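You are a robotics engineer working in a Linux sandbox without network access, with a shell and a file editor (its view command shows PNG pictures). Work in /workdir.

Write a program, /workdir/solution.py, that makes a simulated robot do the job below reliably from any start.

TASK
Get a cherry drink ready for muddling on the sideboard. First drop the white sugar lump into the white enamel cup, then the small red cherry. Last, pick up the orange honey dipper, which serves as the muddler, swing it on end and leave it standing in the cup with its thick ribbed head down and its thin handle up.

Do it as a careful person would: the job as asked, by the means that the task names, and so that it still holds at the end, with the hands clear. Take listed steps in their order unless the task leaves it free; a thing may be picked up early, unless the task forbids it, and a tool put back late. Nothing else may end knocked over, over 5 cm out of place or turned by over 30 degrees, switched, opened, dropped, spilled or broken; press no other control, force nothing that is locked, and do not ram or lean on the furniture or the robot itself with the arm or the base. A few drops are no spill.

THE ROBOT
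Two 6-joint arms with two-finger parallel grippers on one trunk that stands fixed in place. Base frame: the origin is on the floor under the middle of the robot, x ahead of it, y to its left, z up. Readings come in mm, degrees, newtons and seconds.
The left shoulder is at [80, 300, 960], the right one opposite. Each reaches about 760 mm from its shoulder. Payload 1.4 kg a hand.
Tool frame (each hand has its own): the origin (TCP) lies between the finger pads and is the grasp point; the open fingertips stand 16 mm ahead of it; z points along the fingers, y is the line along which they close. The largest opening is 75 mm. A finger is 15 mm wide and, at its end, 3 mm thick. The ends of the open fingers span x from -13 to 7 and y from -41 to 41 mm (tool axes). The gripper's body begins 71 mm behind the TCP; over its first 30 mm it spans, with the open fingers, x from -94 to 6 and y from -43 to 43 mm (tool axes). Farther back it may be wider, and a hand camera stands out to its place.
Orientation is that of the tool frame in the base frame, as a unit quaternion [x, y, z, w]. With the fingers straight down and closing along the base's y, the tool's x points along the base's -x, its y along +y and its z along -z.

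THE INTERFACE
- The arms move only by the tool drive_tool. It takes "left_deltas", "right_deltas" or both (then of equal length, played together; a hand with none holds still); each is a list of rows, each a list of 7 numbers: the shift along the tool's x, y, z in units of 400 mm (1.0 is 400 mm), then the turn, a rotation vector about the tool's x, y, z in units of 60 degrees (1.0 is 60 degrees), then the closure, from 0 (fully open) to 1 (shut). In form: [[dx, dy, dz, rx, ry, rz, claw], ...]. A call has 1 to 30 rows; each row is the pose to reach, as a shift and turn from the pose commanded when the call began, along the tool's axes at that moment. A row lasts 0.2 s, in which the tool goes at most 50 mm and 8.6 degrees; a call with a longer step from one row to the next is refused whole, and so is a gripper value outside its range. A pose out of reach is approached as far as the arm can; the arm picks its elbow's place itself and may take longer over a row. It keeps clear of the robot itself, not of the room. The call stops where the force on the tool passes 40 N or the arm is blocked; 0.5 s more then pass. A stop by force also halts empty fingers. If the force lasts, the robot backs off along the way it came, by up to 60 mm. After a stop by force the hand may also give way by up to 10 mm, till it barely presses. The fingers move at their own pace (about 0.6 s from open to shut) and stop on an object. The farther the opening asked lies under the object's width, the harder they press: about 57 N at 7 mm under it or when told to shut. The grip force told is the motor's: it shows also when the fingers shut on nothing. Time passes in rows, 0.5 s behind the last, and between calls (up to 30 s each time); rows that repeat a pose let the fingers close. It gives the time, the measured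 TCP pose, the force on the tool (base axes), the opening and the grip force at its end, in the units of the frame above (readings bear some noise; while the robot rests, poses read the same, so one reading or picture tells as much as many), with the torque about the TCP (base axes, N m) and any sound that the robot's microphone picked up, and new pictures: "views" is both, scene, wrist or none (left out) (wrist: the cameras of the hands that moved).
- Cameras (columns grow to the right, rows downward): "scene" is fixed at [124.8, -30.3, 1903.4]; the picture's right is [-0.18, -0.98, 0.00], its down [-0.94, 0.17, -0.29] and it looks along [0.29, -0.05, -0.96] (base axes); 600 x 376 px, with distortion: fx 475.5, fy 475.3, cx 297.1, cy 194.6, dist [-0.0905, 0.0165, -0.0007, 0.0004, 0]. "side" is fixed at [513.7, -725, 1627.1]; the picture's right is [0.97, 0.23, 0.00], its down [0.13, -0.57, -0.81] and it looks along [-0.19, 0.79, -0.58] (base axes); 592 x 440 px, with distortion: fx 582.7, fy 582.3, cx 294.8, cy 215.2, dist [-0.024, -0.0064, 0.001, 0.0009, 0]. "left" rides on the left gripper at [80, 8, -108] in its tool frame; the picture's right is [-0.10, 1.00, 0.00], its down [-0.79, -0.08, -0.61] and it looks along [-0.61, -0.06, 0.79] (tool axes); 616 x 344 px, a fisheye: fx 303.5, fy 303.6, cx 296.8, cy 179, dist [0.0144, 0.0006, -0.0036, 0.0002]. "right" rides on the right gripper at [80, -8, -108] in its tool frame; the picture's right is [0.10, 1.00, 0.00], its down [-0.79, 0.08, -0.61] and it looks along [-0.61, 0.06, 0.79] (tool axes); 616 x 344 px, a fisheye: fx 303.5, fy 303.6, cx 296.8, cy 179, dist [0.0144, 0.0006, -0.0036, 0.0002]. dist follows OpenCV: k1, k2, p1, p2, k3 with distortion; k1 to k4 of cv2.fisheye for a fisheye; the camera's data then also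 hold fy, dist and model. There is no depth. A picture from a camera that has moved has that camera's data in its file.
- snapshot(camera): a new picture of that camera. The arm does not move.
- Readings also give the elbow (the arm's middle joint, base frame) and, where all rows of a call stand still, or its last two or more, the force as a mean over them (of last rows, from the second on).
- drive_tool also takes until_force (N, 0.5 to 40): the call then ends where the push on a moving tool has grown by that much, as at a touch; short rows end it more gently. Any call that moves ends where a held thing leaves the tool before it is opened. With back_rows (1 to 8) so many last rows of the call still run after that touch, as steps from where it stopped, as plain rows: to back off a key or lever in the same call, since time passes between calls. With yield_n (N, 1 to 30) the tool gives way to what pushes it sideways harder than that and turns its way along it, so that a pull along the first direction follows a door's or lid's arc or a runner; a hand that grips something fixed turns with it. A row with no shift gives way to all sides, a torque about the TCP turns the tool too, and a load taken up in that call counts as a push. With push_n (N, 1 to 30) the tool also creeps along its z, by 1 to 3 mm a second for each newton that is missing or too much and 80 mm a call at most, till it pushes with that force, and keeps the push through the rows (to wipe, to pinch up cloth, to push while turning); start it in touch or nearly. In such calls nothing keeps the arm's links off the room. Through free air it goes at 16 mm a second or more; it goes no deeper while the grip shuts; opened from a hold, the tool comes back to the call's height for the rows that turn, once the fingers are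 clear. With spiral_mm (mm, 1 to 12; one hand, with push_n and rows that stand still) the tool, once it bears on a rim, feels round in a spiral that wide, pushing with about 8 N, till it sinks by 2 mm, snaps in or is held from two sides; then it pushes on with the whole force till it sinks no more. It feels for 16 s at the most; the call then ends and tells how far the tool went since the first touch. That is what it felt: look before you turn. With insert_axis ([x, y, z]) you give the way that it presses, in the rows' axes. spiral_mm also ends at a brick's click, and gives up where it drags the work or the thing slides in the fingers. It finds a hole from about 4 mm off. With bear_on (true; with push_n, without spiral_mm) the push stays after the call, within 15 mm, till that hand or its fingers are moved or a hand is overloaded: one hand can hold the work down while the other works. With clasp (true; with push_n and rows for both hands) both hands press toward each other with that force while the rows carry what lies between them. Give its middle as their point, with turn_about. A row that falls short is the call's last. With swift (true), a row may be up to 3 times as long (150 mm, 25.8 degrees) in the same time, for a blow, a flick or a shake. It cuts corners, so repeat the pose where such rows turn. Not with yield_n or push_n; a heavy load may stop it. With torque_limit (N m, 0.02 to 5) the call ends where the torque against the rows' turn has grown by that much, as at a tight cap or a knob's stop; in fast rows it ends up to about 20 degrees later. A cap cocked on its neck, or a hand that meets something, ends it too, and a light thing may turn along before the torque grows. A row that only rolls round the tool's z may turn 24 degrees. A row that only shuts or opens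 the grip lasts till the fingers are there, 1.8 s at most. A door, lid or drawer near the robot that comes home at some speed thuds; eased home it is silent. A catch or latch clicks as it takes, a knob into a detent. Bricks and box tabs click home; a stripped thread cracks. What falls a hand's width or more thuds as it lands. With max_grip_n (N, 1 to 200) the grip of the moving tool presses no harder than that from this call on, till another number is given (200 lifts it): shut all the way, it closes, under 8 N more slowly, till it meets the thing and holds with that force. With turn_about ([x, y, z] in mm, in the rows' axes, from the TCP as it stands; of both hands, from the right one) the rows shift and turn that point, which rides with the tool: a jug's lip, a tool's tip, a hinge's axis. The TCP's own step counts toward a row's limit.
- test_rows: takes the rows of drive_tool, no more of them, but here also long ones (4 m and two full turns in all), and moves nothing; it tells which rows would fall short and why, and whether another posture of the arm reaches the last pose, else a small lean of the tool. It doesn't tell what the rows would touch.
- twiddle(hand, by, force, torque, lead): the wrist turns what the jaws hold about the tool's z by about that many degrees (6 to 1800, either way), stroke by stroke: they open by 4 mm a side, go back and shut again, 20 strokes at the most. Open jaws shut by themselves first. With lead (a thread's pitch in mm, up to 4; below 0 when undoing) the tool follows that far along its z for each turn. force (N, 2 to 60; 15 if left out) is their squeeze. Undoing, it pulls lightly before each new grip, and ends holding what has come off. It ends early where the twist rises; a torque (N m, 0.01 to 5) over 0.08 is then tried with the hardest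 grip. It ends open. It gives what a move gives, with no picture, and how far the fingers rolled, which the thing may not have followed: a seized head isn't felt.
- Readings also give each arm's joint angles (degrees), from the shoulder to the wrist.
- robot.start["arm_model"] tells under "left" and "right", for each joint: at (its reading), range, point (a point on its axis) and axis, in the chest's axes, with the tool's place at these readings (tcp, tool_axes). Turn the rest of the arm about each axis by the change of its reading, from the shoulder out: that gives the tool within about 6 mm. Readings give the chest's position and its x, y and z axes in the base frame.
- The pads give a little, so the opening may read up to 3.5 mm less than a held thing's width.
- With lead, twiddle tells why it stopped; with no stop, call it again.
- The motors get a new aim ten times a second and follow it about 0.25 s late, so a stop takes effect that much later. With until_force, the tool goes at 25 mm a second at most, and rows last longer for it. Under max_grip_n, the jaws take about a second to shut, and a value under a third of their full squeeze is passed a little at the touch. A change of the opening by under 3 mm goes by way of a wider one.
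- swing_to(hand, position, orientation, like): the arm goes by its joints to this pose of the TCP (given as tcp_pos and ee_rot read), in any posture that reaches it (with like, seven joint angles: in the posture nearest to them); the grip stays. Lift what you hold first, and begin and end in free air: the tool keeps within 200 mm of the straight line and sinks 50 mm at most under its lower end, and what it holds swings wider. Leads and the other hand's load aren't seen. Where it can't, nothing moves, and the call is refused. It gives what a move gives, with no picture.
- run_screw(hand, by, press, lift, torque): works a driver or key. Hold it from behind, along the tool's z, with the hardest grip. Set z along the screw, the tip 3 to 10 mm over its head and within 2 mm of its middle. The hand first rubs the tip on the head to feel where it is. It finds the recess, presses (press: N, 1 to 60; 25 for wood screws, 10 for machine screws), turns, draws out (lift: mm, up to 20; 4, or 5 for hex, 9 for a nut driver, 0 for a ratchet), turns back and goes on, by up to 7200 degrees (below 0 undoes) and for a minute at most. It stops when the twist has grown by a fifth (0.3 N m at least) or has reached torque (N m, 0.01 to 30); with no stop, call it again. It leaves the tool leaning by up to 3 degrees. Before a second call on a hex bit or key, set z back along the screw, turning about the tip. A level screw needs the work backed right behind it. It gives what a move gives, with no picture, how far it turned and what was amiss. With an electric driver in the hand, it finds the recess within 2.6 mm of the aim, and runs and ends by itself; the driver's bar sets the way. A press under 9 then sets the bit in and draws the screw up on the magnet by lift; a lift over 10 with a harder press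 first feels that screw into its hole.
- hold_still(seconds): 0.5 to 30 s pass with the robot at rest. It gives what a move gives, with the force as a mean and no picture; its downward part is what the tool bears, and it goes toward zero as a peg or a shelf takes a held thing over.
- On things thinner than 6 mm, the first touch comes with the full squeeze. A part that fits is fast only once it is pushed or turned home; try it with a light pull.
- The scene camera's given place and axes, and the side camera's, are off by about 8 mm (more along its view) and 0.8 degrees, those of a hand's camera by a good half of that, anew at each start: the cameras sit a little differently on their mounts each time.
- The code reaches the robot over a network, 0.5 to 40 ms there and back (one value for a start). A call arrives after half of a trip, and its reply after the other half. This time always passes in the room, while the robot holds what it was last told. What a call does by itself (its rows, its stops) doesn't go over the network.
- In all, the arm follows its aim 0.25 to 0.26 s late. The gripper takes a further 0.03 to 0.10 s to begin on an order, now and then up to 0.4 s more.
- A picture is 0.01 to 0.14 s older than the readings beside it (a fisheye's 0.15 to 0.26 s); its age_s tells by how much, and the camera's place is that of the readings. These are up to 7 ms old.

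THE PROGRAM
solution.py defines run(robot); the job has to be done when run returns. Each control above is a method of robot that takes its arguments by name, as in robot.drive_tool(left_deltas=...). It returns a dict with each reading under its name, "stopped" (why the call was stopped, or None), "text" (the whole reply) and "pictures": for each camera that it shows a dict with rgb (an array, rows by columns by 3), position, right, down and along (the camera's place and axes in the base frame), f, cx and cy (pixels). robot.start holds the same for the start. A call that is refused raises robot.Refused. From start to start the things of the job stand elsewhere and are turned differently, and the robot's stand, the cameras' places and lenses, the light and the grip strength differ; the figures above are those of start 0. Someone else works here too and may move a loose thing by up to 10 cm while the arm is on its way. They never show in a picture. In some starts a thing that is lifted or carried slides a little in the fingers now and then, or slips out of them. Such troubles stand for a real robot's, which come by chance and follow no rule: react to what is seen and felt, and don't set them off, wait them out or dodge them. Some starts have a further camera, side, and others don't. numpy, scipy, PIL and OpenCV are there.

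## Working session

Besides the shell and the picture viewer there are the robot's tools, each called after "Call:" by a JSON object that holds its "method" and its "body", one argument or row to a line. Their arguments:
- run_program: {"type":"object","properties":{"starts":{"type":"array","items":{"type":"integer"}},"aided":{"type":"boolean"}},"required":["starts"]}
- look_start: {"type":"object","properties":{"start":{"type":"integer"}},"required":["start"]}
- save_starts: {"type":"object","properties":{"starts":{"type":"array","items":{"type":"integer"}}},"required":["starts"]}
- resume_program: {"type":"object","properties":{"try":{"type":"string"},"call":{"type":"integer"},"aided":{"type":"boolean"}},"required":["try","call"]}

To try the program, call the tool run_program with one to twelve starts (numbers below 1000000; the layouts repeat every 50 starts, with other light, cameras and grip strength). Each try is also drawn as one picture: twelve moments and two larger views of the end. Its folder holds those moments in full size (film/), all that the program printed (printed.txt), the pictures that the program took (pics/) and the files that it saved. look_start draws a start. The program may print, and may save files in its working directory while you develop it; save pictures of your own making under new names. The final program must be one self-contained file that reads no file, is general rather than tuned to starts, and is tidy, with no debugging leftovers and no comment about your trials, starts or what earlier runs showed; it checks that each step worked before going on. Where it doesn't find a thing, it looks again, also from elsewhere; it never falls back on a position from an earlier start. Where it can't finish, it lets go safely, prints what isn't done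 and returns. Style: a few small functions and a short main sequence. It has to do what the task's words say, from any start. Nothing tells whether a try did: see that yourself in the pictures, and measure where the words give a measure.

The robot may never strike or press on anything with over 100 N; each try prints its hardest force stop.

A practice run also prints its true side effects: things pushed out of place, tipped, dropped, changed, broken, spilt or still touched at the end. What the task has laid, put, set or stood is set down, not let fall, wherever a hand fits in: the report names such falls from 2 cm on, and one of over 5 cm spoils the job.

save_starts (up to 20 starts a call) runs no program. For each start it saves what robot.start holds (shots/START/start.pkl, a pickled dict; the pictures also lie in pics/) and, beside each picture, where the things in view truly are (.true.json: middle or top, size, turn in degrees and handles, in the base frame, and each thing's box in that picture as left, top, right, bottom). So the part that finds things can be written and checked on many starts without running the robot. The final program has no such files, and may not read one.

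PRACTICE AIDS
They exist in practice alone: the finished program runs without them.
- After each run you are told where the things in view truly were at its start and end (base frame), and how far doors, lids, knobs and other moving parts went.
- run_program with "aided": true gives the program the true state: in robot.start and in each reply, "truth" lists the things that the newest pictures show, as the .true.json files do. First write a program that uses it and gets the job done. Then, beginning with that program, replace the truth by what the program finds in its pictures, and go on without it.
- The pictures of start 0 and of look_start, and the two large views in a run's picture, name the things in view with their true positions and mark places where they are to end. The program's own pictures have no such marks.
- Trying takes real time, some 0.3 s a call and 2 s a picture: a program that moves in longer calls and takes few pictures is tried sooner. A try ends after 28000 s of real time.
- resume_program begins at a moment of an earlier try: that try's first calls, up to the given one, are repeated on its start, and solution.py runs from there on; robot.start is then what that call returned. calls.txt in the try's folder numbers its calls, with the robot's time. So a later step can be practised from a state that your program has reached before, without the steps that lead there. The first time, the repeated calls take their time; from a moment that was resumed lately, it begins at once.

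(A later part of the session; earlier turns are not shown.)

```bash
cd /workdir && cat dev/p2_see.py
```

```text
# ---------------------------------------------------------------- pictures

Sighting = namedtuple("Sighting", "pose support")
HUES = {  # the ranges of a thing's redness and yellowness, as logarithms of colour ratios
    SUGAR: [(-1, 0.4), (-1, 0.22)],
    CUP: [(-1, 0.5), (-1, 0.22)],
    CHERRY: [(1.1, 4), (-3, -0.38)],
    DIPPER: [(0.35, 1.2), (0.25, 3)],
}


class View:
    """A picture, with the pose its camera truly had and a mask of what is hidden in it."""

    def __init__(self, picture, pose):
        self.pose, self.fisheye = pose, picture["model"] == "fisheye"
        self.matrix = np.array([[picture["f"], 0, picture["cx"]], [0, picture["fy"], picture["cy"]], [0, 0, 1.0]])
        self.dist = np.array(picture["dist"], float)
        self.rgb = picture["rgb"].astype(np.float32)
        self.hidden = np.zeros(self.rgb.shape[:2], np.uint8)
        r, g, b = cv2.split(np.log(cv2.GaussianBlur(self.rgb, (0, 0), 0.7) + 4))
        self.wood = (r - g > 0.36) & (r > 3.3)
        pale, red, yellow = 1.4 * g - r, r + b - 2 * g, 1.6 * g - b - 0.6 * r
        self.hues, self.yellow = (r - g, yellow), yellow - np.median(yellow)
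        self.likeness = {SUGAR: pale, CUP: pale, CHERRY: red, DIPPER: 0.3 * g - red}

    def range_to(self, pose):
        return np.linalg.norm(pose[:3, 3] - self.pose[:3, 3])

    def pixels(self, points):
        local = apply(np.linalg.inv(self.pose), points)
        local[..., 2] = np.maximum(local[..., 2], 0.4 * np.hypot(local[..., 0], local[..., 1]) + 1e-6)
        lens = cv2.fisheye if self.fisheye else cv2
        uv = lens.projectPoints(local.reshape(-1, 1, 3), np.zeros(3), np.zeros(3), self.matrix, self.dist)[0]
        return uv.reshape(local.shape[:-1] + (2,))

    def rays(self, uv):
        lens = cv2.fisheye if self.fisheye else cv2
        flat = lens.undistortPoints(np.reshape(uv, (-1, 1, 2)).astype(float), self.matrix, self.dist)[:, 0]
        return unit(np.c_[flat, np.ones(len(flat))] @ self.pose[:3, :3].T)

    def at_height(self, uv, z):
        rays = self.rays(uv)
        return self.pose[:3, 3] + rays * (z - self.pose[2, 3]) / np.minimum(rays[:, 2:], -1e-6)

    def hide(self, points):
        hull = cv2.convexHull(self.pixels(points).round().astype(np.int32))
        cv2.fillConvexPoly(self.hidden, hull, 1)
        cv2.polylines(self.hidden, [hull], True, 1, 5)

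    def hide_thing(self, name, pose):
        for part in SHAPES[name]:
            self.hide(apply(pose, part))

    def shows(self, uv):
        return sample(1 - self.hidden, uv, 0) > 0


def sample(image, uv, order=1):
    return map_coordinates(image, [uv[..., 1], uv[..., 0]], order=order, mode="nearest" if order else "constant")


def outline(view, name, pose):
    """Points on a thing's silhouette: in its own frame, in the picture, and their outward normals."""
    parts = [view.pixels(apply(pose, part)).astype(np.float32) for part in SHAPES[name]]
    hulls = [cv2.convexHull(uv, returnPoints=False)[:, 0] for uv in parts]
    rows = []
    for part, uv, hull in zip(SHAPES[name], parts, hulls):
        loop = np.r_[hull, hull[0]]
        sides = np.diff(uv[loop], axis=0)
        along = np.r_[0, np.cumsum(np.linalg.norm(sides, axis=1) + 1e-6)]
        stops = np.linspace(0, along[-1], int(np.clip(along[-1] / 2.5, 20, 70)), endpoint=False)
        points = np.stack([np.interp(stops, along, column) for column in part[loop].T], -1)
        sides = (sides / np.diff(along)[:, None])[np.searchsorted(along, stops, "right") - 1]
        others = [u[h] for u, h in zip(parts, hulls) if u is not uv]
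        for point, pixel, side in zip(points, view.pixels(apply(pose, points)), sides):
            if not rows or all(cv2.pointPolygonTest(other, tuple(pixel), True) < -1 for other in others):
                rows.append([*point, *pixel, side[1], -side[0]])
    return np.split(np.array(rows), [3, 5], axis=1)


def visible(view, name, pose):
    """The share of a thing's silhouette that the picture shows."""
    return view.shows(outline(view, name, pose)[1]).mean()


def slide(view, name, pose, radius):
    """Slide a silhouette over the picture to where it stands out most; gives that contrast and pose."""
    _, uv, normals = outline(view, name, pose)
    steps = np.linspace(-radius, radius, 2 * int(np.clip(radius / 2, 3, 20)) + 1)
    shifts = np.stack(grid(steps, steps), -1)
    spots, across = uv + shifts[:, None], normals * np.clip(np.ptp(uv, axis=0).max() / 20, 1.5, 4)
    fall = sample(view.likeness[name], spots - across) - sample(view.likeness[name], spots + across)
    contrast = (np.clip(fall, -0.6, 0.6) * view.shows(spots)).mean(1)
    ray = view.rays(view.pixels([pose[:3, 3]]) + shifts[contrast.argmax()])[0]
    return contrast.max(), placed(pose, view.pose[:3, 3] + ray * view.range_to(pose))


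def edges(view, name, uv, normals, reach):
    """The thing's edge along each normal, and whether there is one."""
    offsets = np.arange(-reach - 2.5, reach + 2.6, 0.5)
    lines = uv[:, None] + offsets[:, None] * normals[:, None]
    colours = np.stack([sample(channel, lines) for channel in cv2.split(view.rgb)], -1)
    slope = np.linalg.norm(gaussian_filter1d(colours, 1.6, axis=1, order=1), axis=2)[:, 4:-4]
    likeness = sample(view.likeness[name], lines)
    fall = np.clip(likeness[:, :-8] - likeness[:, 8:], 0, 0.6)
    best = (np.sqrt(slope) * fall).argmax(1)
    weights = slope * (abs(np.arange(slope.shape[1]) - best[:, None]) <= 3)
    weights = np.maximum(weights - weights.max(1, keepdims=True) / 2, 1e-9)
    found = uv + normals * (weights @ offsets[4:-4] / weights.sum(1))[:, None]
    return found, (fall[np.arange(len(uv)), best] > 0.15) & view.shows(found + 2 * normals)


def align(view, name, pose, freedom):
    """Fit a silhouette to the edges. Each row of `freedom` is a likely change of the pose."""
    x = np.zeros(len(freedom))
    for reach in (6, 3, 2):
        points, uv, normals = outline(view, name, nudged(pose, x @ freedom))
        found, good = edges(view, name, uv, normals, reach)
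        if good.sum() < 10:
            return Sighting(pose, 0.0)

        def misfit(x):
            moved = view.pixels(apply(nudged(pose, x @ freedom), points[good]))
            return np.r_[np.arcsinh(((moved - found[good]) * normals[good]).sum(1)), x]

        fit = least_squares(misfit, x, max_nfev=12)
        x = fit.x
    close = abs(fit.fun[:good.sum()]) < 1.25
    return Sighting(nudged(pose, x @ freedom), close.sum() / max(view.shows(uv).sum(), len(uv) / 2))


def match(view, name, pose, radius):
    """The best fit of a thing that rests on the sideboard near this pose, in doubt turned as it is."""
    contrast, pose = slide(view, name, pose, radius)
    tries = [slide(view, name, placed(posture, pose[:3, 3]), 5) for posture in POSTURES[name]]
    tries = [(gain - 0.01 * max(resting_height(name, other) - resting_height(name, pose), 0), other) for gain, other in tries]
    pose = max([(contrast + 0.03, pose)] + tries, key=lambda pair: pair[0])[1]
    loose = 0.02 * view.range_to(pose)
    freedom = np.diag([loose, loose, loose, 0, 0, 10.0 * (len(POSTURES[name]) > 1)])
    return align(view, name, pose, freedom[freedom.any(1)])


def yellow_within(view, parts):
    """How much yellower than the picture the pixels are that these convex parts cover."""
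    mask = np.zeros_like(view.hidden)
    for part in parts:
        cv2.fillConvexPoly(mask, cv2.convexHull(np.int32(16 * view.pixels(part))), 1, shift=4)
    return view.yellow[mask > view.hidden]


def slipped(held, swing, x=0.0, z=0.0):
    """The dipper's pose in a hand after it has swung about the gripped end of its handle, and slid."""
    pivot = shift(*apply(held, [[0, 0, HANDLE_END.along]])[0])
    return shift(x, 0, z) @ pivot @ turn("y", swing) @ np.linalg.inv(pivot) @ held


def match_held(views, tool, held):
    """The dipper's pose in a hand that best covers what is yellow in the pictures."""
    def score(change):
        parts = [apply(tool @ slipped(held, *change), part * [0.94, 0.94, 1]) for part in SHAPES[DIPPER]]
        covers = [yellow_within(view, parts) for view in views]
        likely = 1 - np.sum(np.square(change / [160, 45, 45]))
        return likely * np.prod([4 + max(cover.sum(), 0) / np.sqrt(len(cover) + 50) for cover in covers])

    best = max(box(range(-90, 91, 6), [-7, 0, 7], [-7, 0, 7]), key=score)
    for step in (4, 3, 2, 1, 1):
        best = max(best + box(*[[-step, 0, step]] * 3), key=score)
    return slipped(held, *best)


def blobs(view, name):
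    """Places on the sideboard where a patch has about the colour and size of the thing."""
    likeness, posture = view.likeness[name], POSTURES[name][0]
    plain = np.median(likeness[view.wood]) if view.wood.any() else 0.0
    places = []
    for level in (0.35, 0.55, 0.8):
        mask = (likeness > plain + level) & (view.hidden == 0)
        _, _, stats, centres = cv2.connectedComponentsWithStats(mask.astype(np.uint8))
        for area, place in zip(stats[1:, 4], view.at_height(centres, resting_height(name, posture))[1:]):
            if area < 8 or (place[:2] < WORK_AREA[0]).any() or (place[:2] > WORK_AREA[1]).any():
                continue
            shape = view.pixels(apply(placed(posture, place), SHAPES[name][0])).astype(np.float32)
            new = all(np.linalg.norm(place - other) > 8 for other in places)
            if new and 0.3 < area / (cv2.contourArea(cv2.convexHull(shape)) + 1) < 2.2:
                places.append(place)
    return places


def wood_around(view, name, pose):
    """The share of a ring round a thing that the picture shows as wood."""
    _, uv, normals = outline(view, name, pose)
    ring = uv + normals * np.clip(np.ptp(uv, axis=0).max() / 4, 4, 12)
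    return np.mean(sample(np.uint8(view.wood > view.hidden), ring, 0))


def has_colour(view, name, pose):
    _, uv, normals = outline(view, name, pose)
    inside = uv - normals * np.clip(np.ptp(uv, axis=0).max() / 12, 2, 5)
    hues = [sample(hue, inside[view.shows(inside)]) for hue in view.hues]
    return all(len(hue) and low < np.median(hue) < high for hue, (low, high) in zip(hues, HUES[name]))


def detect(view, name, front):
    """Search all of the sideboard, from its front edge on, for a thing."""
    best, least = None, 0.62 if name in (SUGAR, CUP) else 0.45
    for place in blobs(view, name):
        pose = placed(POSTURES[name][0], place)
        if place[0] > front - 30 and wood_around(view, name, pose) > 0.3:
            seen = match(view, name, pose, 5)
            score = seen.support * wood_around(view, name, seen.pose)
            if score > least and has_colour(view, name, seen.pose):
                best, least = seen, score
    return best


def pale_and_bare(view):
    """Which cells of the work area the picture shows as something pale, and which as bare wood all round."""
    uv = view.pixels(CELLS)
    wood, shown = sample(view.wood.astype(np.uint8), uv, 0) > 0, view.shows(uv)
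    pale = sample(view.rgb[..., 1], uv) > 1.6 * np.median(view.rgb[..., 1][view.wood])
    return pale & shown & ~wood, binary_erosion(wood & shown, np.ones((3, 3)))


def front_edge(view):
    """How far ahead the sideboard begins, told from where its dark top meets the pale wall."""
    xs = np.arange(680, 960, 4)
    uv = view.pixels(box(xs, range(-300, 301, 20), [TABLE])).reshape(len(xs), -1, 2)
    shade, shown = np.log(sample(view.rgb[..., 1], uv) + 4), view.shows(uv)
    return xs[2 + ((shade[4:] - shade[:-4]) * shown[4:] * shown[:-4]).mean(1).argmax()] - DEPTH


def cherry_side(view, cup):
    """The way from the cup's axis to the cherry in it. If it does not show, it lies behind the near wall."""
    spots = apply(cup, rings(*[(radius, -20) for radius in (5, 12, 19, 26)]))
    red = sample(view.likeness[CHERRY], view.pixels(spots)) > 0.6
    return unit(((spots[red].mean(0) if red.any() else view.pose[:3, 3]) - cup[:3, 3])[:2] + 1e-6)


def fingertip_offset(view, tips):
    """How far the camera must be shifted for these fingertips to lie where the picture has them."""
    green, seen = view.rgb[..., 1], []
    for u, v in view.pixels(tips):
        window = cv2.getRectSubPix(green, (81, 71), (u, v))
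        window = cv2.resize(window, None, fx=4, fy=4, interpolation=cv2.INTER_CUBIC)
        dark, light = np.percentile(window, [3, 70])
        _, labels, stats, _ = cv2.connectedComponentsWithStats((window < (dark + light) / 2).astype(np.uint8))
        if light < 2 * dark or len(stats) < 2:
            return None
        rows, columns = np.nonzero(labels == 1 + stats[1:, 4].argmax())
        seen.append([u - 40.4 + columns[rows < rows.min() + 6].mean() / 4, v - 35.5 + rows.min() / 4])
    fit = least_squares(lambda offset: (view.pixels(tips - offset) - seen).ravel(), np.zeros(3))
    return fit.x if abs(fit.fun).max() < 3 and np.linalg.norm(fit.x) < 25 else None
```

```bash
cd /workdir && cat dev/p4_arm.py dev/p5_plan.py
```

```text
# ---------------------------------------------------------------- the robot

class Setback(Exception):
    """A step did not work out; it may be tried again."""


Load = namedtuple("Load", "hand name pose grip")  # a thing in a hand, its pose in the tool frame, how it was taken


class Cell:
    """The robot, with what it has learnt of itself and of the things."""

    def __init__(self, robot):
        self.robot, self.state, self.map = robot, dict(robot.start), Map()
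        self.opening = dict.fromkeys(HANDS, 75.0)
        self.aim = {hand: self.joints(hand) for hand in HANDS}  # the joint angles that are commanded
        self.camera_offset, self.learnt = {}, set()
        self.pale, self.bare = np.zeros((2,) + CELLS.shape[:2], bool)
        self.front = WORK_AREA[0, 0]  # the sideboard's front edge
        self.views, self.tried = {}, []  # the latest picture of each camera, and the grips tried so far
        self.load, self.missing = None, set(SHAPES)
        self.in_cup = {}  # the things believed to be in the cup, and whether they were let go there on purpose
        self.cherry_side = np.zeros(2)

    def read(self, hand):
        pose = shift(*self.state[hand + "_tcp_pos"])
        pose[:3, :3] = Rotation.from_quat(self.state[hand + "_ee_rot"]).as_matrix()
        return pose

    def pose(self, hand):
        return self.map.true(hand, self.read(hand))

    def width(self, hand):
        return self.state[hand + "_gripper_width"]

    def holds(self, hand):
        return self.load is not None and self.load.hand == hand

    def grips(self, hand, site):
        return abs(self.width(hand) - site.width) < site.width / 2 + 1

    def ceiling(self):
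        """The height above which a hand may travel."""
        standing = DIPPER in self.in_cup or DIPPER in self.map.resting and on_end(DIPPER, self.map.pose(DIPPER))
        return RIM + (75 if standing else 24)

    def forget(self, name):
        self.map.resting.pop(name, None)
        self.missing.add(name)

    def carried(self, hand):
        """Points all over a hand and wherever its load may hang, in the tool frame."""
        parts = hand_parts(hand, self.width(hand))
        if self.holds(hand):
            swings = (-35, 0, 35) if self.load.grip.site == HANDLE_END else (0,)
            parts += [apply(slipped(self.load.pose, swing), SURFACES[self.load.name]) for swing in swings]
        return np.vstack(parts)

    def joints(self, hand):
        return joints_for(hand, self.read(hand))

    def call(self, control, **arguments):
        try:
            self.state.update(getattr(self.robot, control)(**arguments))
        except self.robot.Refused as refusal:
            raise Setback(refusal)

    def drive(self, hand, path, **options):
        """Move a hand through these poses, a row each. Tells why it was stopped, if it was."""
        before, moves = self.joints(hand), joints_for(hand, np.array(path)) - joints_for(hand, self.pose(hand))
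        aims = np.clip(self.aim[hand] + moves, *JOINT_RANGE)
        steps = np.linalg.inv(pose_at(hand, self.aim[hand])) @ pose_at(hand, aims)
        turns = Rotation.from_matrix(steps[:, :3, :3]).as_rotvec(degrees=True)
        rows = np.c_[steps[:, :3, 3] / 400, turns / 60, np.full(len(steps), 1 - self.opening[hand] / 75)]
        self.call("drive_tool", **{hand + "_deltas": rows.tolist()}, **options)
        self.aim[hand] = self.joints(hand) if self.state["stopped"] else aims[-1]
        self.map.loosen(hand, 0.05 * np.sqrt(abs(self.joints(hand) - before)))
        return self.state["stopped"]

    def restate_aim(self, hand):
        """Give an arm its aim outright, since rows only ever add to it."""
        aim = pose_at(hand, self.aim[hand])
        self.call("swing_to", hand=hand, position=aim[:3, 3].tolist(), like=list(self.state[hand + "_joint angles"]),
                  orientation=Rotation.from_matrix(aim[:3, :3]).as_quat().tolist())

    def follow(self, hand, path, **options):
        stopped = self.drive(hand, path, **options)
        if stopped:
            raise Setback(stopped)
        if self.holds(hand) and not self.grips(hand, self.load.grip.site):
            raise Setback(f"the {self.load.name} has slipped out")

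    def reach(self, hand, goal, tolerance=4.0, step=20):
        """Go straight to a pose and make up for what the soft joints fall short, unless the hand is held up."""
        for gain in (1, 0.8, 0.8, 0.6):
            start = self.pose(hand)
            if separation(start, goal) < tolerance:
                return
            self.follow(hand, line(start, nudged(start, gain * difference(start, goal)), step))
            if separation(self.read(hand), pose_at(hand, self.aim[hand])) > 45:
                self.relax(hand)
                raise Setback(f"the {hand} hand is held up")

    def lower(self, hand, goal):
        """Lower a load till it bears on something, and leave it there with hardly any push."""
        self.follow(hand, line(self.pose(hand), goal, 6))
        self.relax(hand)

    def relax(self, hand):
        """Take back most of the command that the hand has not followed."""
        lead = self.aim[hand] - self.joints(hand)
        self.follow(hand, line(self.pose(hand), pose_at(hand, joints_for(hand, self.pose(hand)) - 0.7 * lead), 20))

    def rise(self, hand):
        """Lift a hand till it is above everything on the sideboard."""
        start = self.pose(hand)
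        goal = lifted(hand, start, self.carried(hand), self.ceiling() + 5)
        if goal[2, 3] > start[2, 3] + 15:
            self.follow(hand, line(start, goal, 20))
            self.reach(hand, goal, 16)

    def travel(self, hand, goal):
        """Swing a hand over everything to a pose, or to the lowest safe one above it."""
        self.rise(hand)
        self.restate_aim(hand)
        for _ in range(3):
            path = arc(hand, self.pose(hand), goal, self.carried(hand), self.ceiling())
            self.follow(hand, path[:30])
            if len(path) <= 30:
                return self.reach(hand, path[-1], 12)

    def set_opening(self, hand, opening, **options):
        self.opening[hand] = float(np.clip(opening, 0, 75))
        self.drive(hand, [self.pose(hand)], **options)

    def view(self, camera):
        """A new picture, and its camera's true pose as a function of the filter's state."""
        if camera in HANDS:
            self.call("hold_still", seconds=0.5)
        self.call("snapshot", camera=camera)
        picture = self.state["pictures"][camera]
        told = shift(*picture["position"])
        told[:3, :3] = np.transpose([picture["right"], picture["down"], picture["along"]])
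        read = self.read(camera) if camera in HANDS else told
        mount = shift(*self.camera_offset.get(camera, np.zeros(3))) @ np.linalg.inv(read) @ told

        def camera_pose(x):
            return self.map.true(camera, read, x) @ mount

        view = View(picture, camera_pose(self.map.x))
        for hand in HANDS:
            parts = [apply(self.pose(hand), part) for part in hand_parts(hand, self.width(hand))]
            for part in parts[:3] if camera == hand else parts + links(hand, self.pose(hand)) * (camera == "scene"):
                view.hide(part)
        return view, camera_pose

    def look(self, *cameras):
        """Bring the map up to date with new pictures; gives the things that are seen where expected."""
        confirmed, views = set(), {camera: self.view(camera) for camera in cameras}
        if self.load and self.load.grip.site == HANDLE_END and set(HANDS) <= set(views):
            held = match_held([views[hand][0] for hand in HANDS], self.pose(self.load.hand), self.load.pose)
            self.load = self.load._replace(pose=held)
        for camera, (view, camera_pose) in views.items():
            view.pose = camera_pose(self.map.x)
            if self.load:
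                view.hide_thing(self.load.name, self.pose(self.load.hand) @ self.load.pose)
            for name in sorted(self.map.resting, key=lambda name: view.range_to(self.map.pose(name))):
                if self.track(name, view, camera_pose):
                    confirmed.add(name)
                view.pose = camera_pose(self.map.x)
                if name not in self.missing:
                    view.hide_thing(name, self.map.pose(name))
            if DIPPER in self.in_cup:
                view.hide(apply(self.map.pose(CUP), ABOVE_CUP))
            for name in sorted(self.missing):
                seen = detect(view, name, self.front)
                if seen:
                    self.map.sighted(name, seen, view, camera_pose)
                    self.missing.discard(name)
                    view.hide_thing(name, seen.pose)
            pale, bare = pale_and_bare(view)
            self.pale |= pale & (camera == "scene")
            self.bare |= bare
            self.views[camera] = view
        return confirmed

    def clutter(self):
        """Columns of points over the pale patches that no picture has shown to be wood."""
        cells = CELLS[binary_opening(self.pale & ~self.bare, np.ones((3, 3)))]
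        cells = cells[(cells[:, 0] > self.front - 20) | (abs(cells[:, 1]) > 220)]
        return np.vstack([cells + [0, 0, z] for z in (-10, 0, 10, 20, 30)])

    def track(self, name, view, camera_pose):
        """Look for a thing where it should be, and note it as missing if that place is bare."""
        expected = self.map.pose(name)
        if visible(view, name, expected) < 0.55:
            return False
        seen = match(view, name, expected, 36 if view.fisheye else 12)
        if seen.support < (0.7 if name == SUGAR else 0.4) or visible(view, name, seen.pose) < 0.5:
            if visible(view, name, expected) > 0.8 and wood_around(view, name, expected) > 0.65:
                self.missing.add(name)
        elif has_colour(view, name, seen.pose):
            self.missing.discard(name)
            if name == CUP and not view.fisheye and visible(view, name, seen.pose) > 0.9:
                self.cherry_side = cherry_side(view, seen.pose)
            return self.map.sighted(name, seen, view, camera_pose)
        return False


# ---------------------------------------------------------------- planning

HOVER = 92.0  # the height from which a hand comes down on a thing
DETOUR = 8.0  # the cost of setting a thing down on its way and gripping it anew
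PAD_TIP, PAD_AXIS = np.array([0.5, 0, 16]), np.array([0.375, 0, 0.927])  # the middle line of the wedge-shaped pads

Site = namedtuple("Site", "along width opening depth skew force")  # where and how a thing is gripped
HANDLE_END = Site(along=61, width=9.4, opening=28, depth=8, skew=0, force=40)
SITES = {
    SUGAR: [Site(along=0, width=22, opening=52, depth=0, skew=90, force=14)],
    CHERRY: [Site(along=0, width=22, opening=50, depth=4, skew=90, force=12)],
    DIPPER: [HANDLE_END] + [Site(along, width=31, opening=60, depth=7, skew=40, force=25) for along in (0, -14)],
}
Grip = namedtuple("Grip", "cost hand site pose thing direct")  # the poses of the hand and of the thing it takes


def separation(start, end):
    """How far two poses are apart, a degree counting as a millimetre."""
    change = difference(start, end)
    return max(np.linalg.norm(change[:3]), np.linalg.norm(change[3:]))


def line(start, end, step):
    change = difference(start, end)
    count = int(min(max(np.linalg.norm(change[:3]) / step, np.linalg.norm(change[3:]) / 5), 29)) + 1
    return [nudged(start, change * (i + 1) / count) for i in range(count)]


def within_reach(hand, poses):
    """The poses, with the fingers swung forward and drawn toward the arm's base as far as it takes."""
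    for _ in range(60):
        base, _, elbow, pitch = np.moveaxis(joints_for(hand, poses)[..., :4], -1, 0)
        stretched, awkward = elbow < 22, (elbow < 22) | (pitch > 94)
        if not awkward.any():
            break
        swung = turn("z", base) @ turn("y", -1.0 * awkward) @ turn("z", -base) @ poses
        poses = placed(swung, poses[..., :3, 3] - 2 * stretched[..., None] * turn("z", base)[..., :3, 0])
    return poses


def lifted(hand, poses, points, height):
    """The nearest poses within reach that have these points of the tool above a height."""
    for _ in range(3):
        lack = height - apply(poses, points)[..., 2].min(-1)
        poses = within_reach(hand, shift(z=np.maximum(lack, 0)) @ poses)
    return poses


def arc(hand, start, goal, points, height):
    """The way from pose to pose by the joints, with these points of the tool kept above a height."""
    poses = pose_at(hand, np.linspace(joints_for(hand, start), joints_for(hand, goal), 200))
    poses, path = lifted(hand, poses, points, height), [start]
    for pose in poses:
        change = difference(path[-1], pose)
        if np.linalg.norm(change[:3]) > 28 or np.linalg.norm(change[3:]) > 5.5:
            path += line(path[-1], pose, 40) if len(path) == 1 else [pose]
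    return path[1:] + [poses[-1]]


def raised(hand, poses, height):
    """The poses drawn back by a height, midway between straight up and the way the fingers came."""
    across = poses[..., :3, 1]
    away = UP - across * across[..., 2:] - poses[..., :3, 2]
    return within_reach(hand, placed(poses, poses[..., :3, 3] + away * height / away[..., 2:]))


def strain(hand, poses):
    """How near the poses bring an arm to its limits: 0 is at ease, infinite is beyond them."""
    joints = joints_for(hand, poses)
    room = np.minimum(joints - JOINT_RANGE[0], JOINT_RANGE[1] - joints).min(-1)
    wrists, idle = apply(poses, [[-44, 0, -166]])[..., 0, :2], home(OTHER[hand])[:2]
    cramped = np.linalg.norm(poses[..., :2, 3] - arm_base(hand)[:2], axis=-1) < 240
    cramped |= np.linalg.norm(poses[..., :2, 3] - idle, axis=-1) < 240
    cramped |= np.linalg.norm(wrists - idle * [1.3, 0.8], axis=-1) < 215
    return np.where((room > 0) & ~cramped, (np.maximum(26 - room, 0) / 16) ** 2 + np.maximum(7 - room, 0), np.inf)


def obstacles(cell, besides, *more):
    """Points on the things that rest on the sideboard, and on the clutter there."""
    things = [apply(cell.map.pose(name), SURFACES[name]) for name in cell.map.resting if name != besides]
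    return cKDTree(np.vstack([cell.clutter(), *things, *more]))


def crowding(tree, poses, points, comfort=20):
    """How near these points of the tool come to the obstacles, and how far they stick out beside the robot."""
    points = apply(poses, points)
    gap = tree.query(points, distance_upper_bound=comfort)[0].min(-1)
    outside = (abs(points[..., 1]) * (points[..., 0] > 180)).max(-1) - 340
    cost = (3 * np.maximum(comfort - gap, 0) / comfort) ** 2 + np.maximum(outside, 0) / 15
    return np.where((gap > 3) & (points[..., 2].min(-1) > TABLE - 3), cost, np.inf)


def approach(hand, tree, poses, opening):
    """How crowded the way down to these poses is."""
    points = np.vstack(hand_parts(hand, opening))
    way = [poses] + [raised(hand, poses, height) for height in (20, 45, 70, HOVER)]
    return np.max([crowding(tree, above, points) for above in way], axis=0) + strain(hand, way[-1]) / 10


def cheapest(costs, more_cost):
    """The least total cost and its index; the costly part is only worked out where it can matter."""
    best, order = (np.inf, 0), np.argsort(costs)
    for batch in np.split(order, range(60, len(order), 60)):
        if not len(batch) or costs[batch[0]] >= best[0]:
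            break
        totals = costs[batch] + more_cost(batch)
        best = min(best, (totals.min(), batch[totals.argmin()]))
    return best


def length_axis(name, pose):
    return pose[:3, 2] if name == DIPPER else pose[:3, 1 if abs(pose[2, 1]) < 0.7 else 0]


def footing(name, pose):
    """The level frame at a thing's middle, with x along its length if it lies."""
    return shift(*pose[:3, 3]) @ turn("z", 0 if on_end(name, pose) else heading(length_axis(name, pose)))


def grips(hand, name, site, pose):
    """Ways to grip a resting thing, in its level frame, and how awkward they are."""
    skews = np.arange(0, 360, 10 if name == DIPPER else 15)
    if on_end(name, pose):
        yaw, tilt, bank = grid(skews, np.arange(40, 93, 4), [0])
        poses, costs = shift(z=site.along), ((tilt - 75) / 45) ** 2
    else:
        banks = np.arange(-40, 41, 5) if name == DIPPER else np.arange(-16, 17, 8)
        yaw, tilt, bank = grid(skews[abs(wrapped(skews, 180)) <= site.skew], np.arange(-32, 57, 4), banks)
        poses, costs = shift(site.along), ((tilt - 15) / 45) ** 2 + (bank / (25 if name == DIPPER else 8)) ** 2
        costs += ((wrapped(yaw, 90) / 20) ** 2 + 0.3 * (abs(wrapped(yaw, 180)) > 45)) * (name != CHERRY)
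    poses = poses @ attitude(yaw, tilt, bank) @ shift(*-PAD_TIP)
    points = np.vstack(hand_parts(hand, site.opening))
    spare = apply(poses, points)[..., 2] - 0.035 * np.linalg.norm(points - PAD_TIP, axis=1) + pose[2, 3] - TABLE - 1
    depth = np.minimum(spare.min(1) / np.maximum(-poses[:, 2, :3] @ PAD_AXIS, 0.01), 14)
    costs += (np.maximum(site.depth - depth, 0) / 3) ** 2
    fits = depth > site.depth - 5
    return (poses @ shift(*np.outer(PAD_AXIS, depth)))[fits], costs[fits]


def over_rim(poses):
    return shift(z=RIM + 30 - poses[..., 2, 3]) @ poses


def best_drop(cell, hand, opening):
    """The cost and the pose for letting a small thing go as deep in the cup as the fingers fit."""
    cup, tree = cell.map.pose(CUP)[:3, 3], cKDTree(apply(cell.map.pose(CUP), SURFACES[CUP]))
    yaws = heading(cup - arm_base(hand)) + np.arange(-30, 31, 15)
    yaw, tilt, far, z = grid(yaws, np.arange(10, 76, 5), (0, 6, 12), np.arange(916, 966, 6))
    poses = shift(*cup[:2], z) @ turn("z", yaw) @ shift(far) @ attitude(0, tilt) @ shift(*4 * PAD_AXIS - PAD_TIP)
    points = np.vstack(hand_parts(hand, opening))
    costs = (z - 916) / 8 + (12 - far) / 12 + strain(hand, poses) + strain(hand, over_rim(poses)) / 2
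    cost, best = cheapest(costs, lambda batch: crowding(tree, poses[batch], points, 14))
    return cost, poses[best]


def best_stands(cell, hand, held, spot):
    """For poses of the dipper in a hand, the costs and the hand's poses for standing it on a spot in the cup."""
    poses = shift(*spot, FLOOR + HEAD) @ turn("z", np.arange(0, 360, 8)) @ np.linalg.inv(held)[:, None]
    costs = (strain(hand, poses) + strain(hand, shift(z=RIM + 12 - FLOOR) @ poses)) / 2
    costs, poses = costs.min(1), poses[np.arange(len(held)), costs.argmin(1)]
    tree = cKDTree(apply(cell.map.pose(CUP), SURFACES[CUP]))
    return costs + crowding(tree, poses, np.vstack(hand_parts(hand, 16))), poses


def ways_to_cup(cell, hand, name, site, pose):
    """The grips in a resting thing's level frame, their costs, and the cost of going on to the cup with each."""
    poses, costs = grips(hand, name, site, pose)
    if name != DIPPER:
        onward = best_drop(cell, hand, 32)[0] / 3
    elif site == HANDLE_END:
        held = np.linalg.inv(footing(name, pose) @ poses) @ pose
        onward = best_stands(cell, hand, held, cell.map.pose(CUP)[:2, 3])[0]
    else:
        onward = np.inf
    return poses, costs, np.broadcast_to(onward, costs.shape)


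def choose_grip(cell, name):
    """The best grip: one that goes on to the cup, or else one to set the thing down in a handier place."""
    pose, options = cell.map.pose(name), []
    for site in SITES[name][:1 if on_end(name, pose) else None]:
        head = [apply(pose, SHAPES[DIPPER][0])] if site == HANDLE_END else []
        tree = obstacles(cell, name, *head)
        for hand in HANDS:
            poses, costs, onward = ways_to_cup(cell, hand, name, site, pose)
            poses = footing(name, pose) @ poses
            costs += strain(hand, poses) + np.minimum(onward, DETOUR) + (site.along < 0)
            for tried in cell.tried:
                costs += 3 * (tried.hand == hand) * (abs(poses - tried.pose) < [0.3, 0.3, 0.3, 15]).all((1, 2))
            cost, best = cheapest(costs, lambda batch: approach(hand, tree, poses[batch], site.opening))
            options.append(Grip(cost, hand, site, poses[best], pose, onward[best] < DETOUR))
    grip = min(options, key=lambda option: option.cost)
    if np.isinf(grip.cost):
        raise Setback(f"no hand can get at the {name}")
    return grip


def handy_places(cell, rest):
    """The cost and the hand's pose for setting the load down in this posture, so that a hand can take it on."""
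    hand, name, held, grip = cell.load
    site, tree = SITES[name][0], obstacles(cell, name)
    x, y, yaw = grid(cell.front + np.arange(60, 211, 25), np.arange(-210, 211, 30), np.arange(0, 360, 15))
    places = shift(x, y, rest[2, 3]) @ turn("z", yaw)
    poses = places @ np.linalg.inv(footing(name, rest)) @ rest @ np.linalg.inv(held)
    onward, takers = 12 + x / 50, poses.copy()
    reachable = np.flatnonzero(np.isfinite(strain(hand, poses)))
    for taker in HANDS:
        takes, costs, to_cup = ways_to_cup(cell, taker, name, site, rest)
        few = np.argsort(costs + to_cup)[:100]
        takes = places[reachable, None] @ takes[few]
        totals = (costs + to_cup)[few] + strain(taker, takes)
        better = totals.min(1) < onward[reachable]
        onward[reachable[better]], takers[reachable[better]] = totals.min(1)[better], takes[better, totals.argmin(1)[better]]

    def room(batch):
        roomy = crowding(tree, places[batch], SURFACES[CUP][::9] * [2, 1, 0] + [20, 0, 0])
        return roomy + approach(hand, tree, poses[batch], grip.site.opening) + approach(hand, tree, takers[batch], site.opening)

    cost, best = cheapest(onward + strain(hand, poses), room)
    return cost, poses[best]


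def choose_handier_place(cell):
    """The hand's pose for setting its load down: as it lay or, where that is handier, on end."""
    _, name, _, grip = cell.load
    rests = [grip.thing] + [shift(z=TABLE + HEAD)] * (grip.site == HANDLE_END)
    cost, pose = min((handy_places(cell, rest) for rest in rests), key=lambda option: option[0])
    if np.isinf(cost):
        raise Setback(f"there is no place to set the {name} down")
    return pose
```

```bash
cd /workdir && cat dev/p6_job.py
```

```text
# ---------------------------------------------------------------- the job

def park(cell, hand):
    """Take a hand out of the way, its camera turned to the cup; with a load it stays low over the sideboard."""
    sight = cell.map.pose(CUP)[:3, 3] - home(hand)
    dip = np.degrees(np.arctan2(-sight[2] - 130, np.linalg.norm(sight[:2]) + 35))
    pose = shift(*home(hand)) @ attitude(np.clip(heading(sight), -55, 55), 68 - dip) @ WRIST_TO_TCP
    if cell.holds(hand):
        pose = viewpoint(hand, np.array([cell.front + 150, 220 * SIDE[hand], TABLE]), -25 * SIDE[hand])
    if separation(cell.pose(hand), pose) > 16:
        cell.opening[hand] = 75 * (not cell.holds(hand))
        cell.travel(hand, pose)


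def viewpoint(hand, point, swing=0, tilt=25, aside=0):
    """A pose from which a hand's camera sees a point on the sideboard."""
    bearing = heading(point - arm_base(hand)) + swing
    pose = shift(*point[:2], 1005) @ turn("z", bearing) @ shift(-25 - tilt, aside) @ attitude(0, tilt)
    return within_reach(hand, pose)


def calibrate(cell, hand):
    """Find how a hand's camera sits, from its fingertips against the wall."""
    offsets, cell.opening[hand] = [], 75
    for yaw, z in ((15, 1050), (30, 1070), (0, 1080), (40, 1100), (20, 1120)):
        cell.travel(hand, shift(430, 230 * SIDE[hand], z) @ attitude(-yaw * SIDE[hand], 58))
        tips = (FINGERTIP + [0, cell.width(hand) / 2, 0]) * [[1, 1, 1], [1, -1, 1]]
        offset = fingertip_offset(cell.view(hand)[0], apply(cell.pose(hand), tips))
        if offset is not None:
            offsets.append(offset @ cell.pose(hand)[:3, :3])
            if any(np.linalg.norm(offsets[-1] - other) < 1.5 for other in offsets[:-1]):
                break
    cell.camera_offset[hand] = offsets[-1] if offsets else np.zeros(3)


def bring_in(cell, hand):
    """Let the other hand watch, and let the map learn this arm's errors from a few viewpoints."""
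    park(cell, OTHER[hand])
    if hand not in cell.learnt:
        middle = np.mean([cell.map.pose(name)[:3, 3] for name in cell.map.resting] or [(550, 0, TABLE)], axis=0)
        for swing, tilt in ((0, 30), (-35, 10), (35, 20)):
            cell.travel(hand, viewpoint(hand, middle, swing * SIDE[hand], tilt) @ shift(z=-20))
            cell.look(hand)
        cell.front = min(front_edge(cell.views[hand]), *[cell.map.pose(name)[0, 3] - 15 for name in SHAPES])
        cell.learnt.add(hand)


def look_at(cell, hand, point):
    bring_in(cell, hand)
    cell.travel(hand, viewpoint(hand, point, tilt=10))
    return cell.look(hand)


def is_found(cell, name, confirmed):
    """Whether a thing has been found. What only one picture has shown is checked from close by."""
    place = cell.map.pose(name)[:3, 3]
    if name not in confirmed | cell.missing and name not in look_at(cell, HANDS[int(place[1] < 0)], place):
        cell.forget(name)
    return name not in cell.missing


def search(cell, name, everywhere=True):
    """Make sure that a thing is on the map, looking for it from more and more places."""
    if name not in cell.missing:
        return True
    for hand in HANDS:
        park(cell, hand)
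    if is_found(cell, name, cell.look("scene", *HANDS)):
        return True
    places = [(hand, x, y * SIDE[hand]) for hand in HANDS for x, y in ((130, 200), (330, 220), (330, 0), (130, 0))]
    return everywhere and any(is_found(cell, name, look_at(cell, hand, np.array([cell.front + x, y, TABLE])))
                              for hand, x, y in places)


def followed(cell, name, grip):
    """A grip, shifted along with the thing since it was planned."""
    pose = cell.map.pose(name)
    slip = (pose - grip.thing)[:3] @ [0, 0, grip.site.along, 1]
    if name in cell.missing or np.linalg.norm(slip) > 15 or abs(length_axis(name, pose) @ length_axis(name, grip.thing)) < 0.96:
        raise Setback(f"the {name} is not where it was")
    goal = shift(*slip) @ grip.pose
    if np.isinf(approach(grip.hand, obstacles(cell, name), goal, grip.site.opening)):
        raise Setback(f"the way to the {name} is no longer clear")
    return grip._replace(pose=goal, thing=pose)


def pick_up(cell, name):
    bring_in(cell, choose_grip(cell, name).hand)
    plan = choose_grip(cell, name)
    hand, site = plan.hand, plan.site
    bring_in(cell, hand)
    cell.tried.append(plan)
    cell.opening[hand] = site.opening
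    cell.travel(hand, raised(hand, plan.pose, HOVER))
    confirmed = cell.look("scene", hand)
    for height in (48, 20, 8):
        cell.reach(hand, raised(hand, followed(cell, name, plan).pose, height), 3 + height / 12)
        confirmed |= cell.look(hand)
        if name not in confirmed:
            cell.missing.add(name)
    grip = followed(cell, name, plan)
    cell.reach(hand, grip.pose, 2)
    cell.set_opening(hand, 0, max_grip_n=site.force)
    if not cell.grips(hand, site):
        raise Setback(f"the fingers missed the {name}")
    cell.load = Load(hand, name, np.linalg.inv(grip.pose) @ grip.thing, grip)
    del cell.map.resting[name]
    cell.in_cup.pop(name, None)
    cell.rise(hand)


def unload(cell, on_purpose):
    """Note that the load has left the fingers; near the cup, it may have gone in."""
    hand, name, held, _ = cell.load
    if np.linalg.norm((cell.pose(hand) @ held - cell.map.pose(CUP))[:2, 3]) < (30 if on_purpose else 120):
        cell.in_cup[name] = on_purpose
    cell.load = None
    cell.forget(name)


def let_go(cell, opening):
    hand = cell.load.hand
    unload(cell, True)
    cell.set_opening(hand, opening)


def set_down(cell):
    """Put the load where it can be gripped better."""
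    hand, name, held, grip = cell.load
    goal = choose_handier_place(cell)
    bring_in(cell, hand)
    cell.travel(hand, raised(hand, goal, HOVER))
    cell.look("scene", *HANDS)
    rest, goal = goal @ held, goal @ held @ np.linalg.inv(cell.load.pose)
    if np.isinf(approach(hand, obstacles(cell, name), goal, grip.site.opening)):
        raise Setback(f"the place for the {name} will not do after all")
    for height in (45, 22):
        cell.reach(hand, shift(z=height) @ goal, 6)
    cell.lower(hand, shift(z=-3) @ goal)
    let_go(cell, grip.site.opening)
    cell.map.put(name, rest, 10)
    cell.rise(hand)


def sight_cup(cell, tilt):
    hand, cup = cell.load.hand, cell.map.pose(CUP)[:3, 3]
    bring_in(cell, hand)
    cell.travel(hand, viewpoint(hand, cup, tilt=tilt, aside=-65 * np.sign(cup[1])))
    check_cup(cell, cup, "scene")
    return cell.map.pose(CUP)[:3, 3]


def check_cup(cell, place, *cameras):
    confirmed = cell.look(*cameras, cell.load.hand, OTHER[cell.load.hand])
    if CUP not in confirmed or np.linalg.norm(cell.map.pose(CUP)[:3, 3] - place) > 15:
        cell.missing.add(CUP)
        raise Setback("the cup is not where it was")


def drop_in(cell):
    hand, cup = cell.load.hand, sight_cup(cell, 25)
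    opening = cell.width(hand) + 10
    cost, goal = best_drop(cell, hand, opening)
    if np.isinf(cost):
        return set_down(cell)
    cell.travel(hand, over_rim(goal))
    cell.reach(hand, over_rim(goal), 6)
    check_cup(cell, cup)
    goal = shift(*cell.map.pose(CUP)[:3, 3] - cup) @ goal
    cell.reach(hand, over_rim(goal), 4)
    cell.reach(hand, goal, 4, 10)
    let_go(cell, opening)
    cell.reach(hand, over_rim(goal), 12, 10)


def stand_in(cell):
    hand, cup = cell.load.hand, sight_cup(cell, 35)
    aside = -9 * cell.cherry_side
    for attempt in range(5):
        (cost,), (goal,) = best_stands(cell, hand, cell.load.pose[None], cell.map.pose(CUP)[:2, 3] + aside)
        if np.isinf(cost):
            return set_down(cell)
        gate = shift(*-aside, RIM + 16 - FLOOR) @ goal
        if attempt and separation(cell.pose(hand), gate) < 12:
            break
        cell.travel(hand, gate)
        cell.reach(hand, gate, 5)
        check_cup(cell, cup)
    else:
        raise Setback("the honey dipper does not stay put in the fingers")
    cell.reach(hand, gate, 4)
    cell.reach(hand, shift(z=42) @ goal, 4, 10)
    cell.lower(hand, goal)
    let_go(cell, 50)
    cell.follow(hand, line(cell.pose(hand), within_reach(hand, shift(z=35) @ cell.pose(hand) @ shift(z=-45)), 10))


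def is_in_cup(cell, name):
    """Check that what went down at the cup lies nowhere else, and that the dipper's handle shows above it."""
    if name not in cell.in_cup or search(cell, name, everywhere=not cell.in_cup[name]):
        return False
    if CUP in cell.missing:
        raise Setback("the cup is not where it was")
    if name == DIPPER:
        for hand in HANDS:
            park(cell, hand)
        above = [apply(cell.map.pose(CUP), ABOVE_CUP)]
        if any((yellow_within(cell.view(hand)[0], above) > 0.25).sum() < 12 for hand in HANDS):
            return False
    cell.missing.discard(name)
    return True


def recover(cell):
    """See what is still held, and lift the hands clear."""
    if cell.load:
        cell.call("hold_still", seconds=1.5)
        if not cell.grips(cell.load.hand, cell.load.grip.site):
            unload(cell, False)
    for hand in HANDS:
        if cell.opening[hand] == 0 and not cell.holds(hand):
            cell.set_opening(hand, cell.width(hand) + 15)
        cell.rise(hand)


def persist(step, cell, *arguments):
    """Repeat a step, each time from a safe state, until it tells whether it has succeeded."""
    for _ in range(14):
        try:
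            recover(cell)
            outcome = step(cell, *arguments)
            if outcome is not None:
                return outcome
        except (Setback, ValueError) as setback:
            print(f"Trying again: {setback}.")
    return False


def get_ready(cell):
    for hand in HANDS:
        calibrate(cell, hand)
    return True


def put_in_cup(cell, name):
    """Take a thing one stage nearer to the cup. Gives True once it is in, False if it or the cup is lost."""
    if not search(cell, CUP):
        return False
    if is_in_cup(cell, name):
        return True
    if not cell.load:
        if not search(cell, name):
            return False
        pick_up(cell, name)
    if not cell.load.grip.direct:
        set_down(cell)
    elif name == DIPPER:
        stand_in(cell)
    else:
        drop_in(cell)
    return None


def stand_back(cell):
    """Set down whatever is still held, and take the hands away."""
    if cell.load:
        set_down(cell)
    for hand in HANDS:
        park(cell, hand)
    return True


def run(robot):
    cell = Cell(robot)
    persist(get_ready, cell)
    for name in (SUGAR, CHERRY, DIPPER):
        if not persist(put_in_cup, cell, name):
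            print(f"Not done: the {name} is not in the cup.")
            break
    persist(stand_back, cell)
```

```bash
cd /workdir && time python3 dev/mock.py 2 movecup,slipche,swing 2>&1 | tail -20
```

```text
2 OK  34s moved cup; sug in r13 z945; che slip; che in r12 z948; swing34; set z912 t89; hon in r10 z896 t0 | Trying again: the cup is not where it was. / Trying again:         the held thing left. / 
real	0m34.951s
user	0m41.195s
sys	0m1.001s
```

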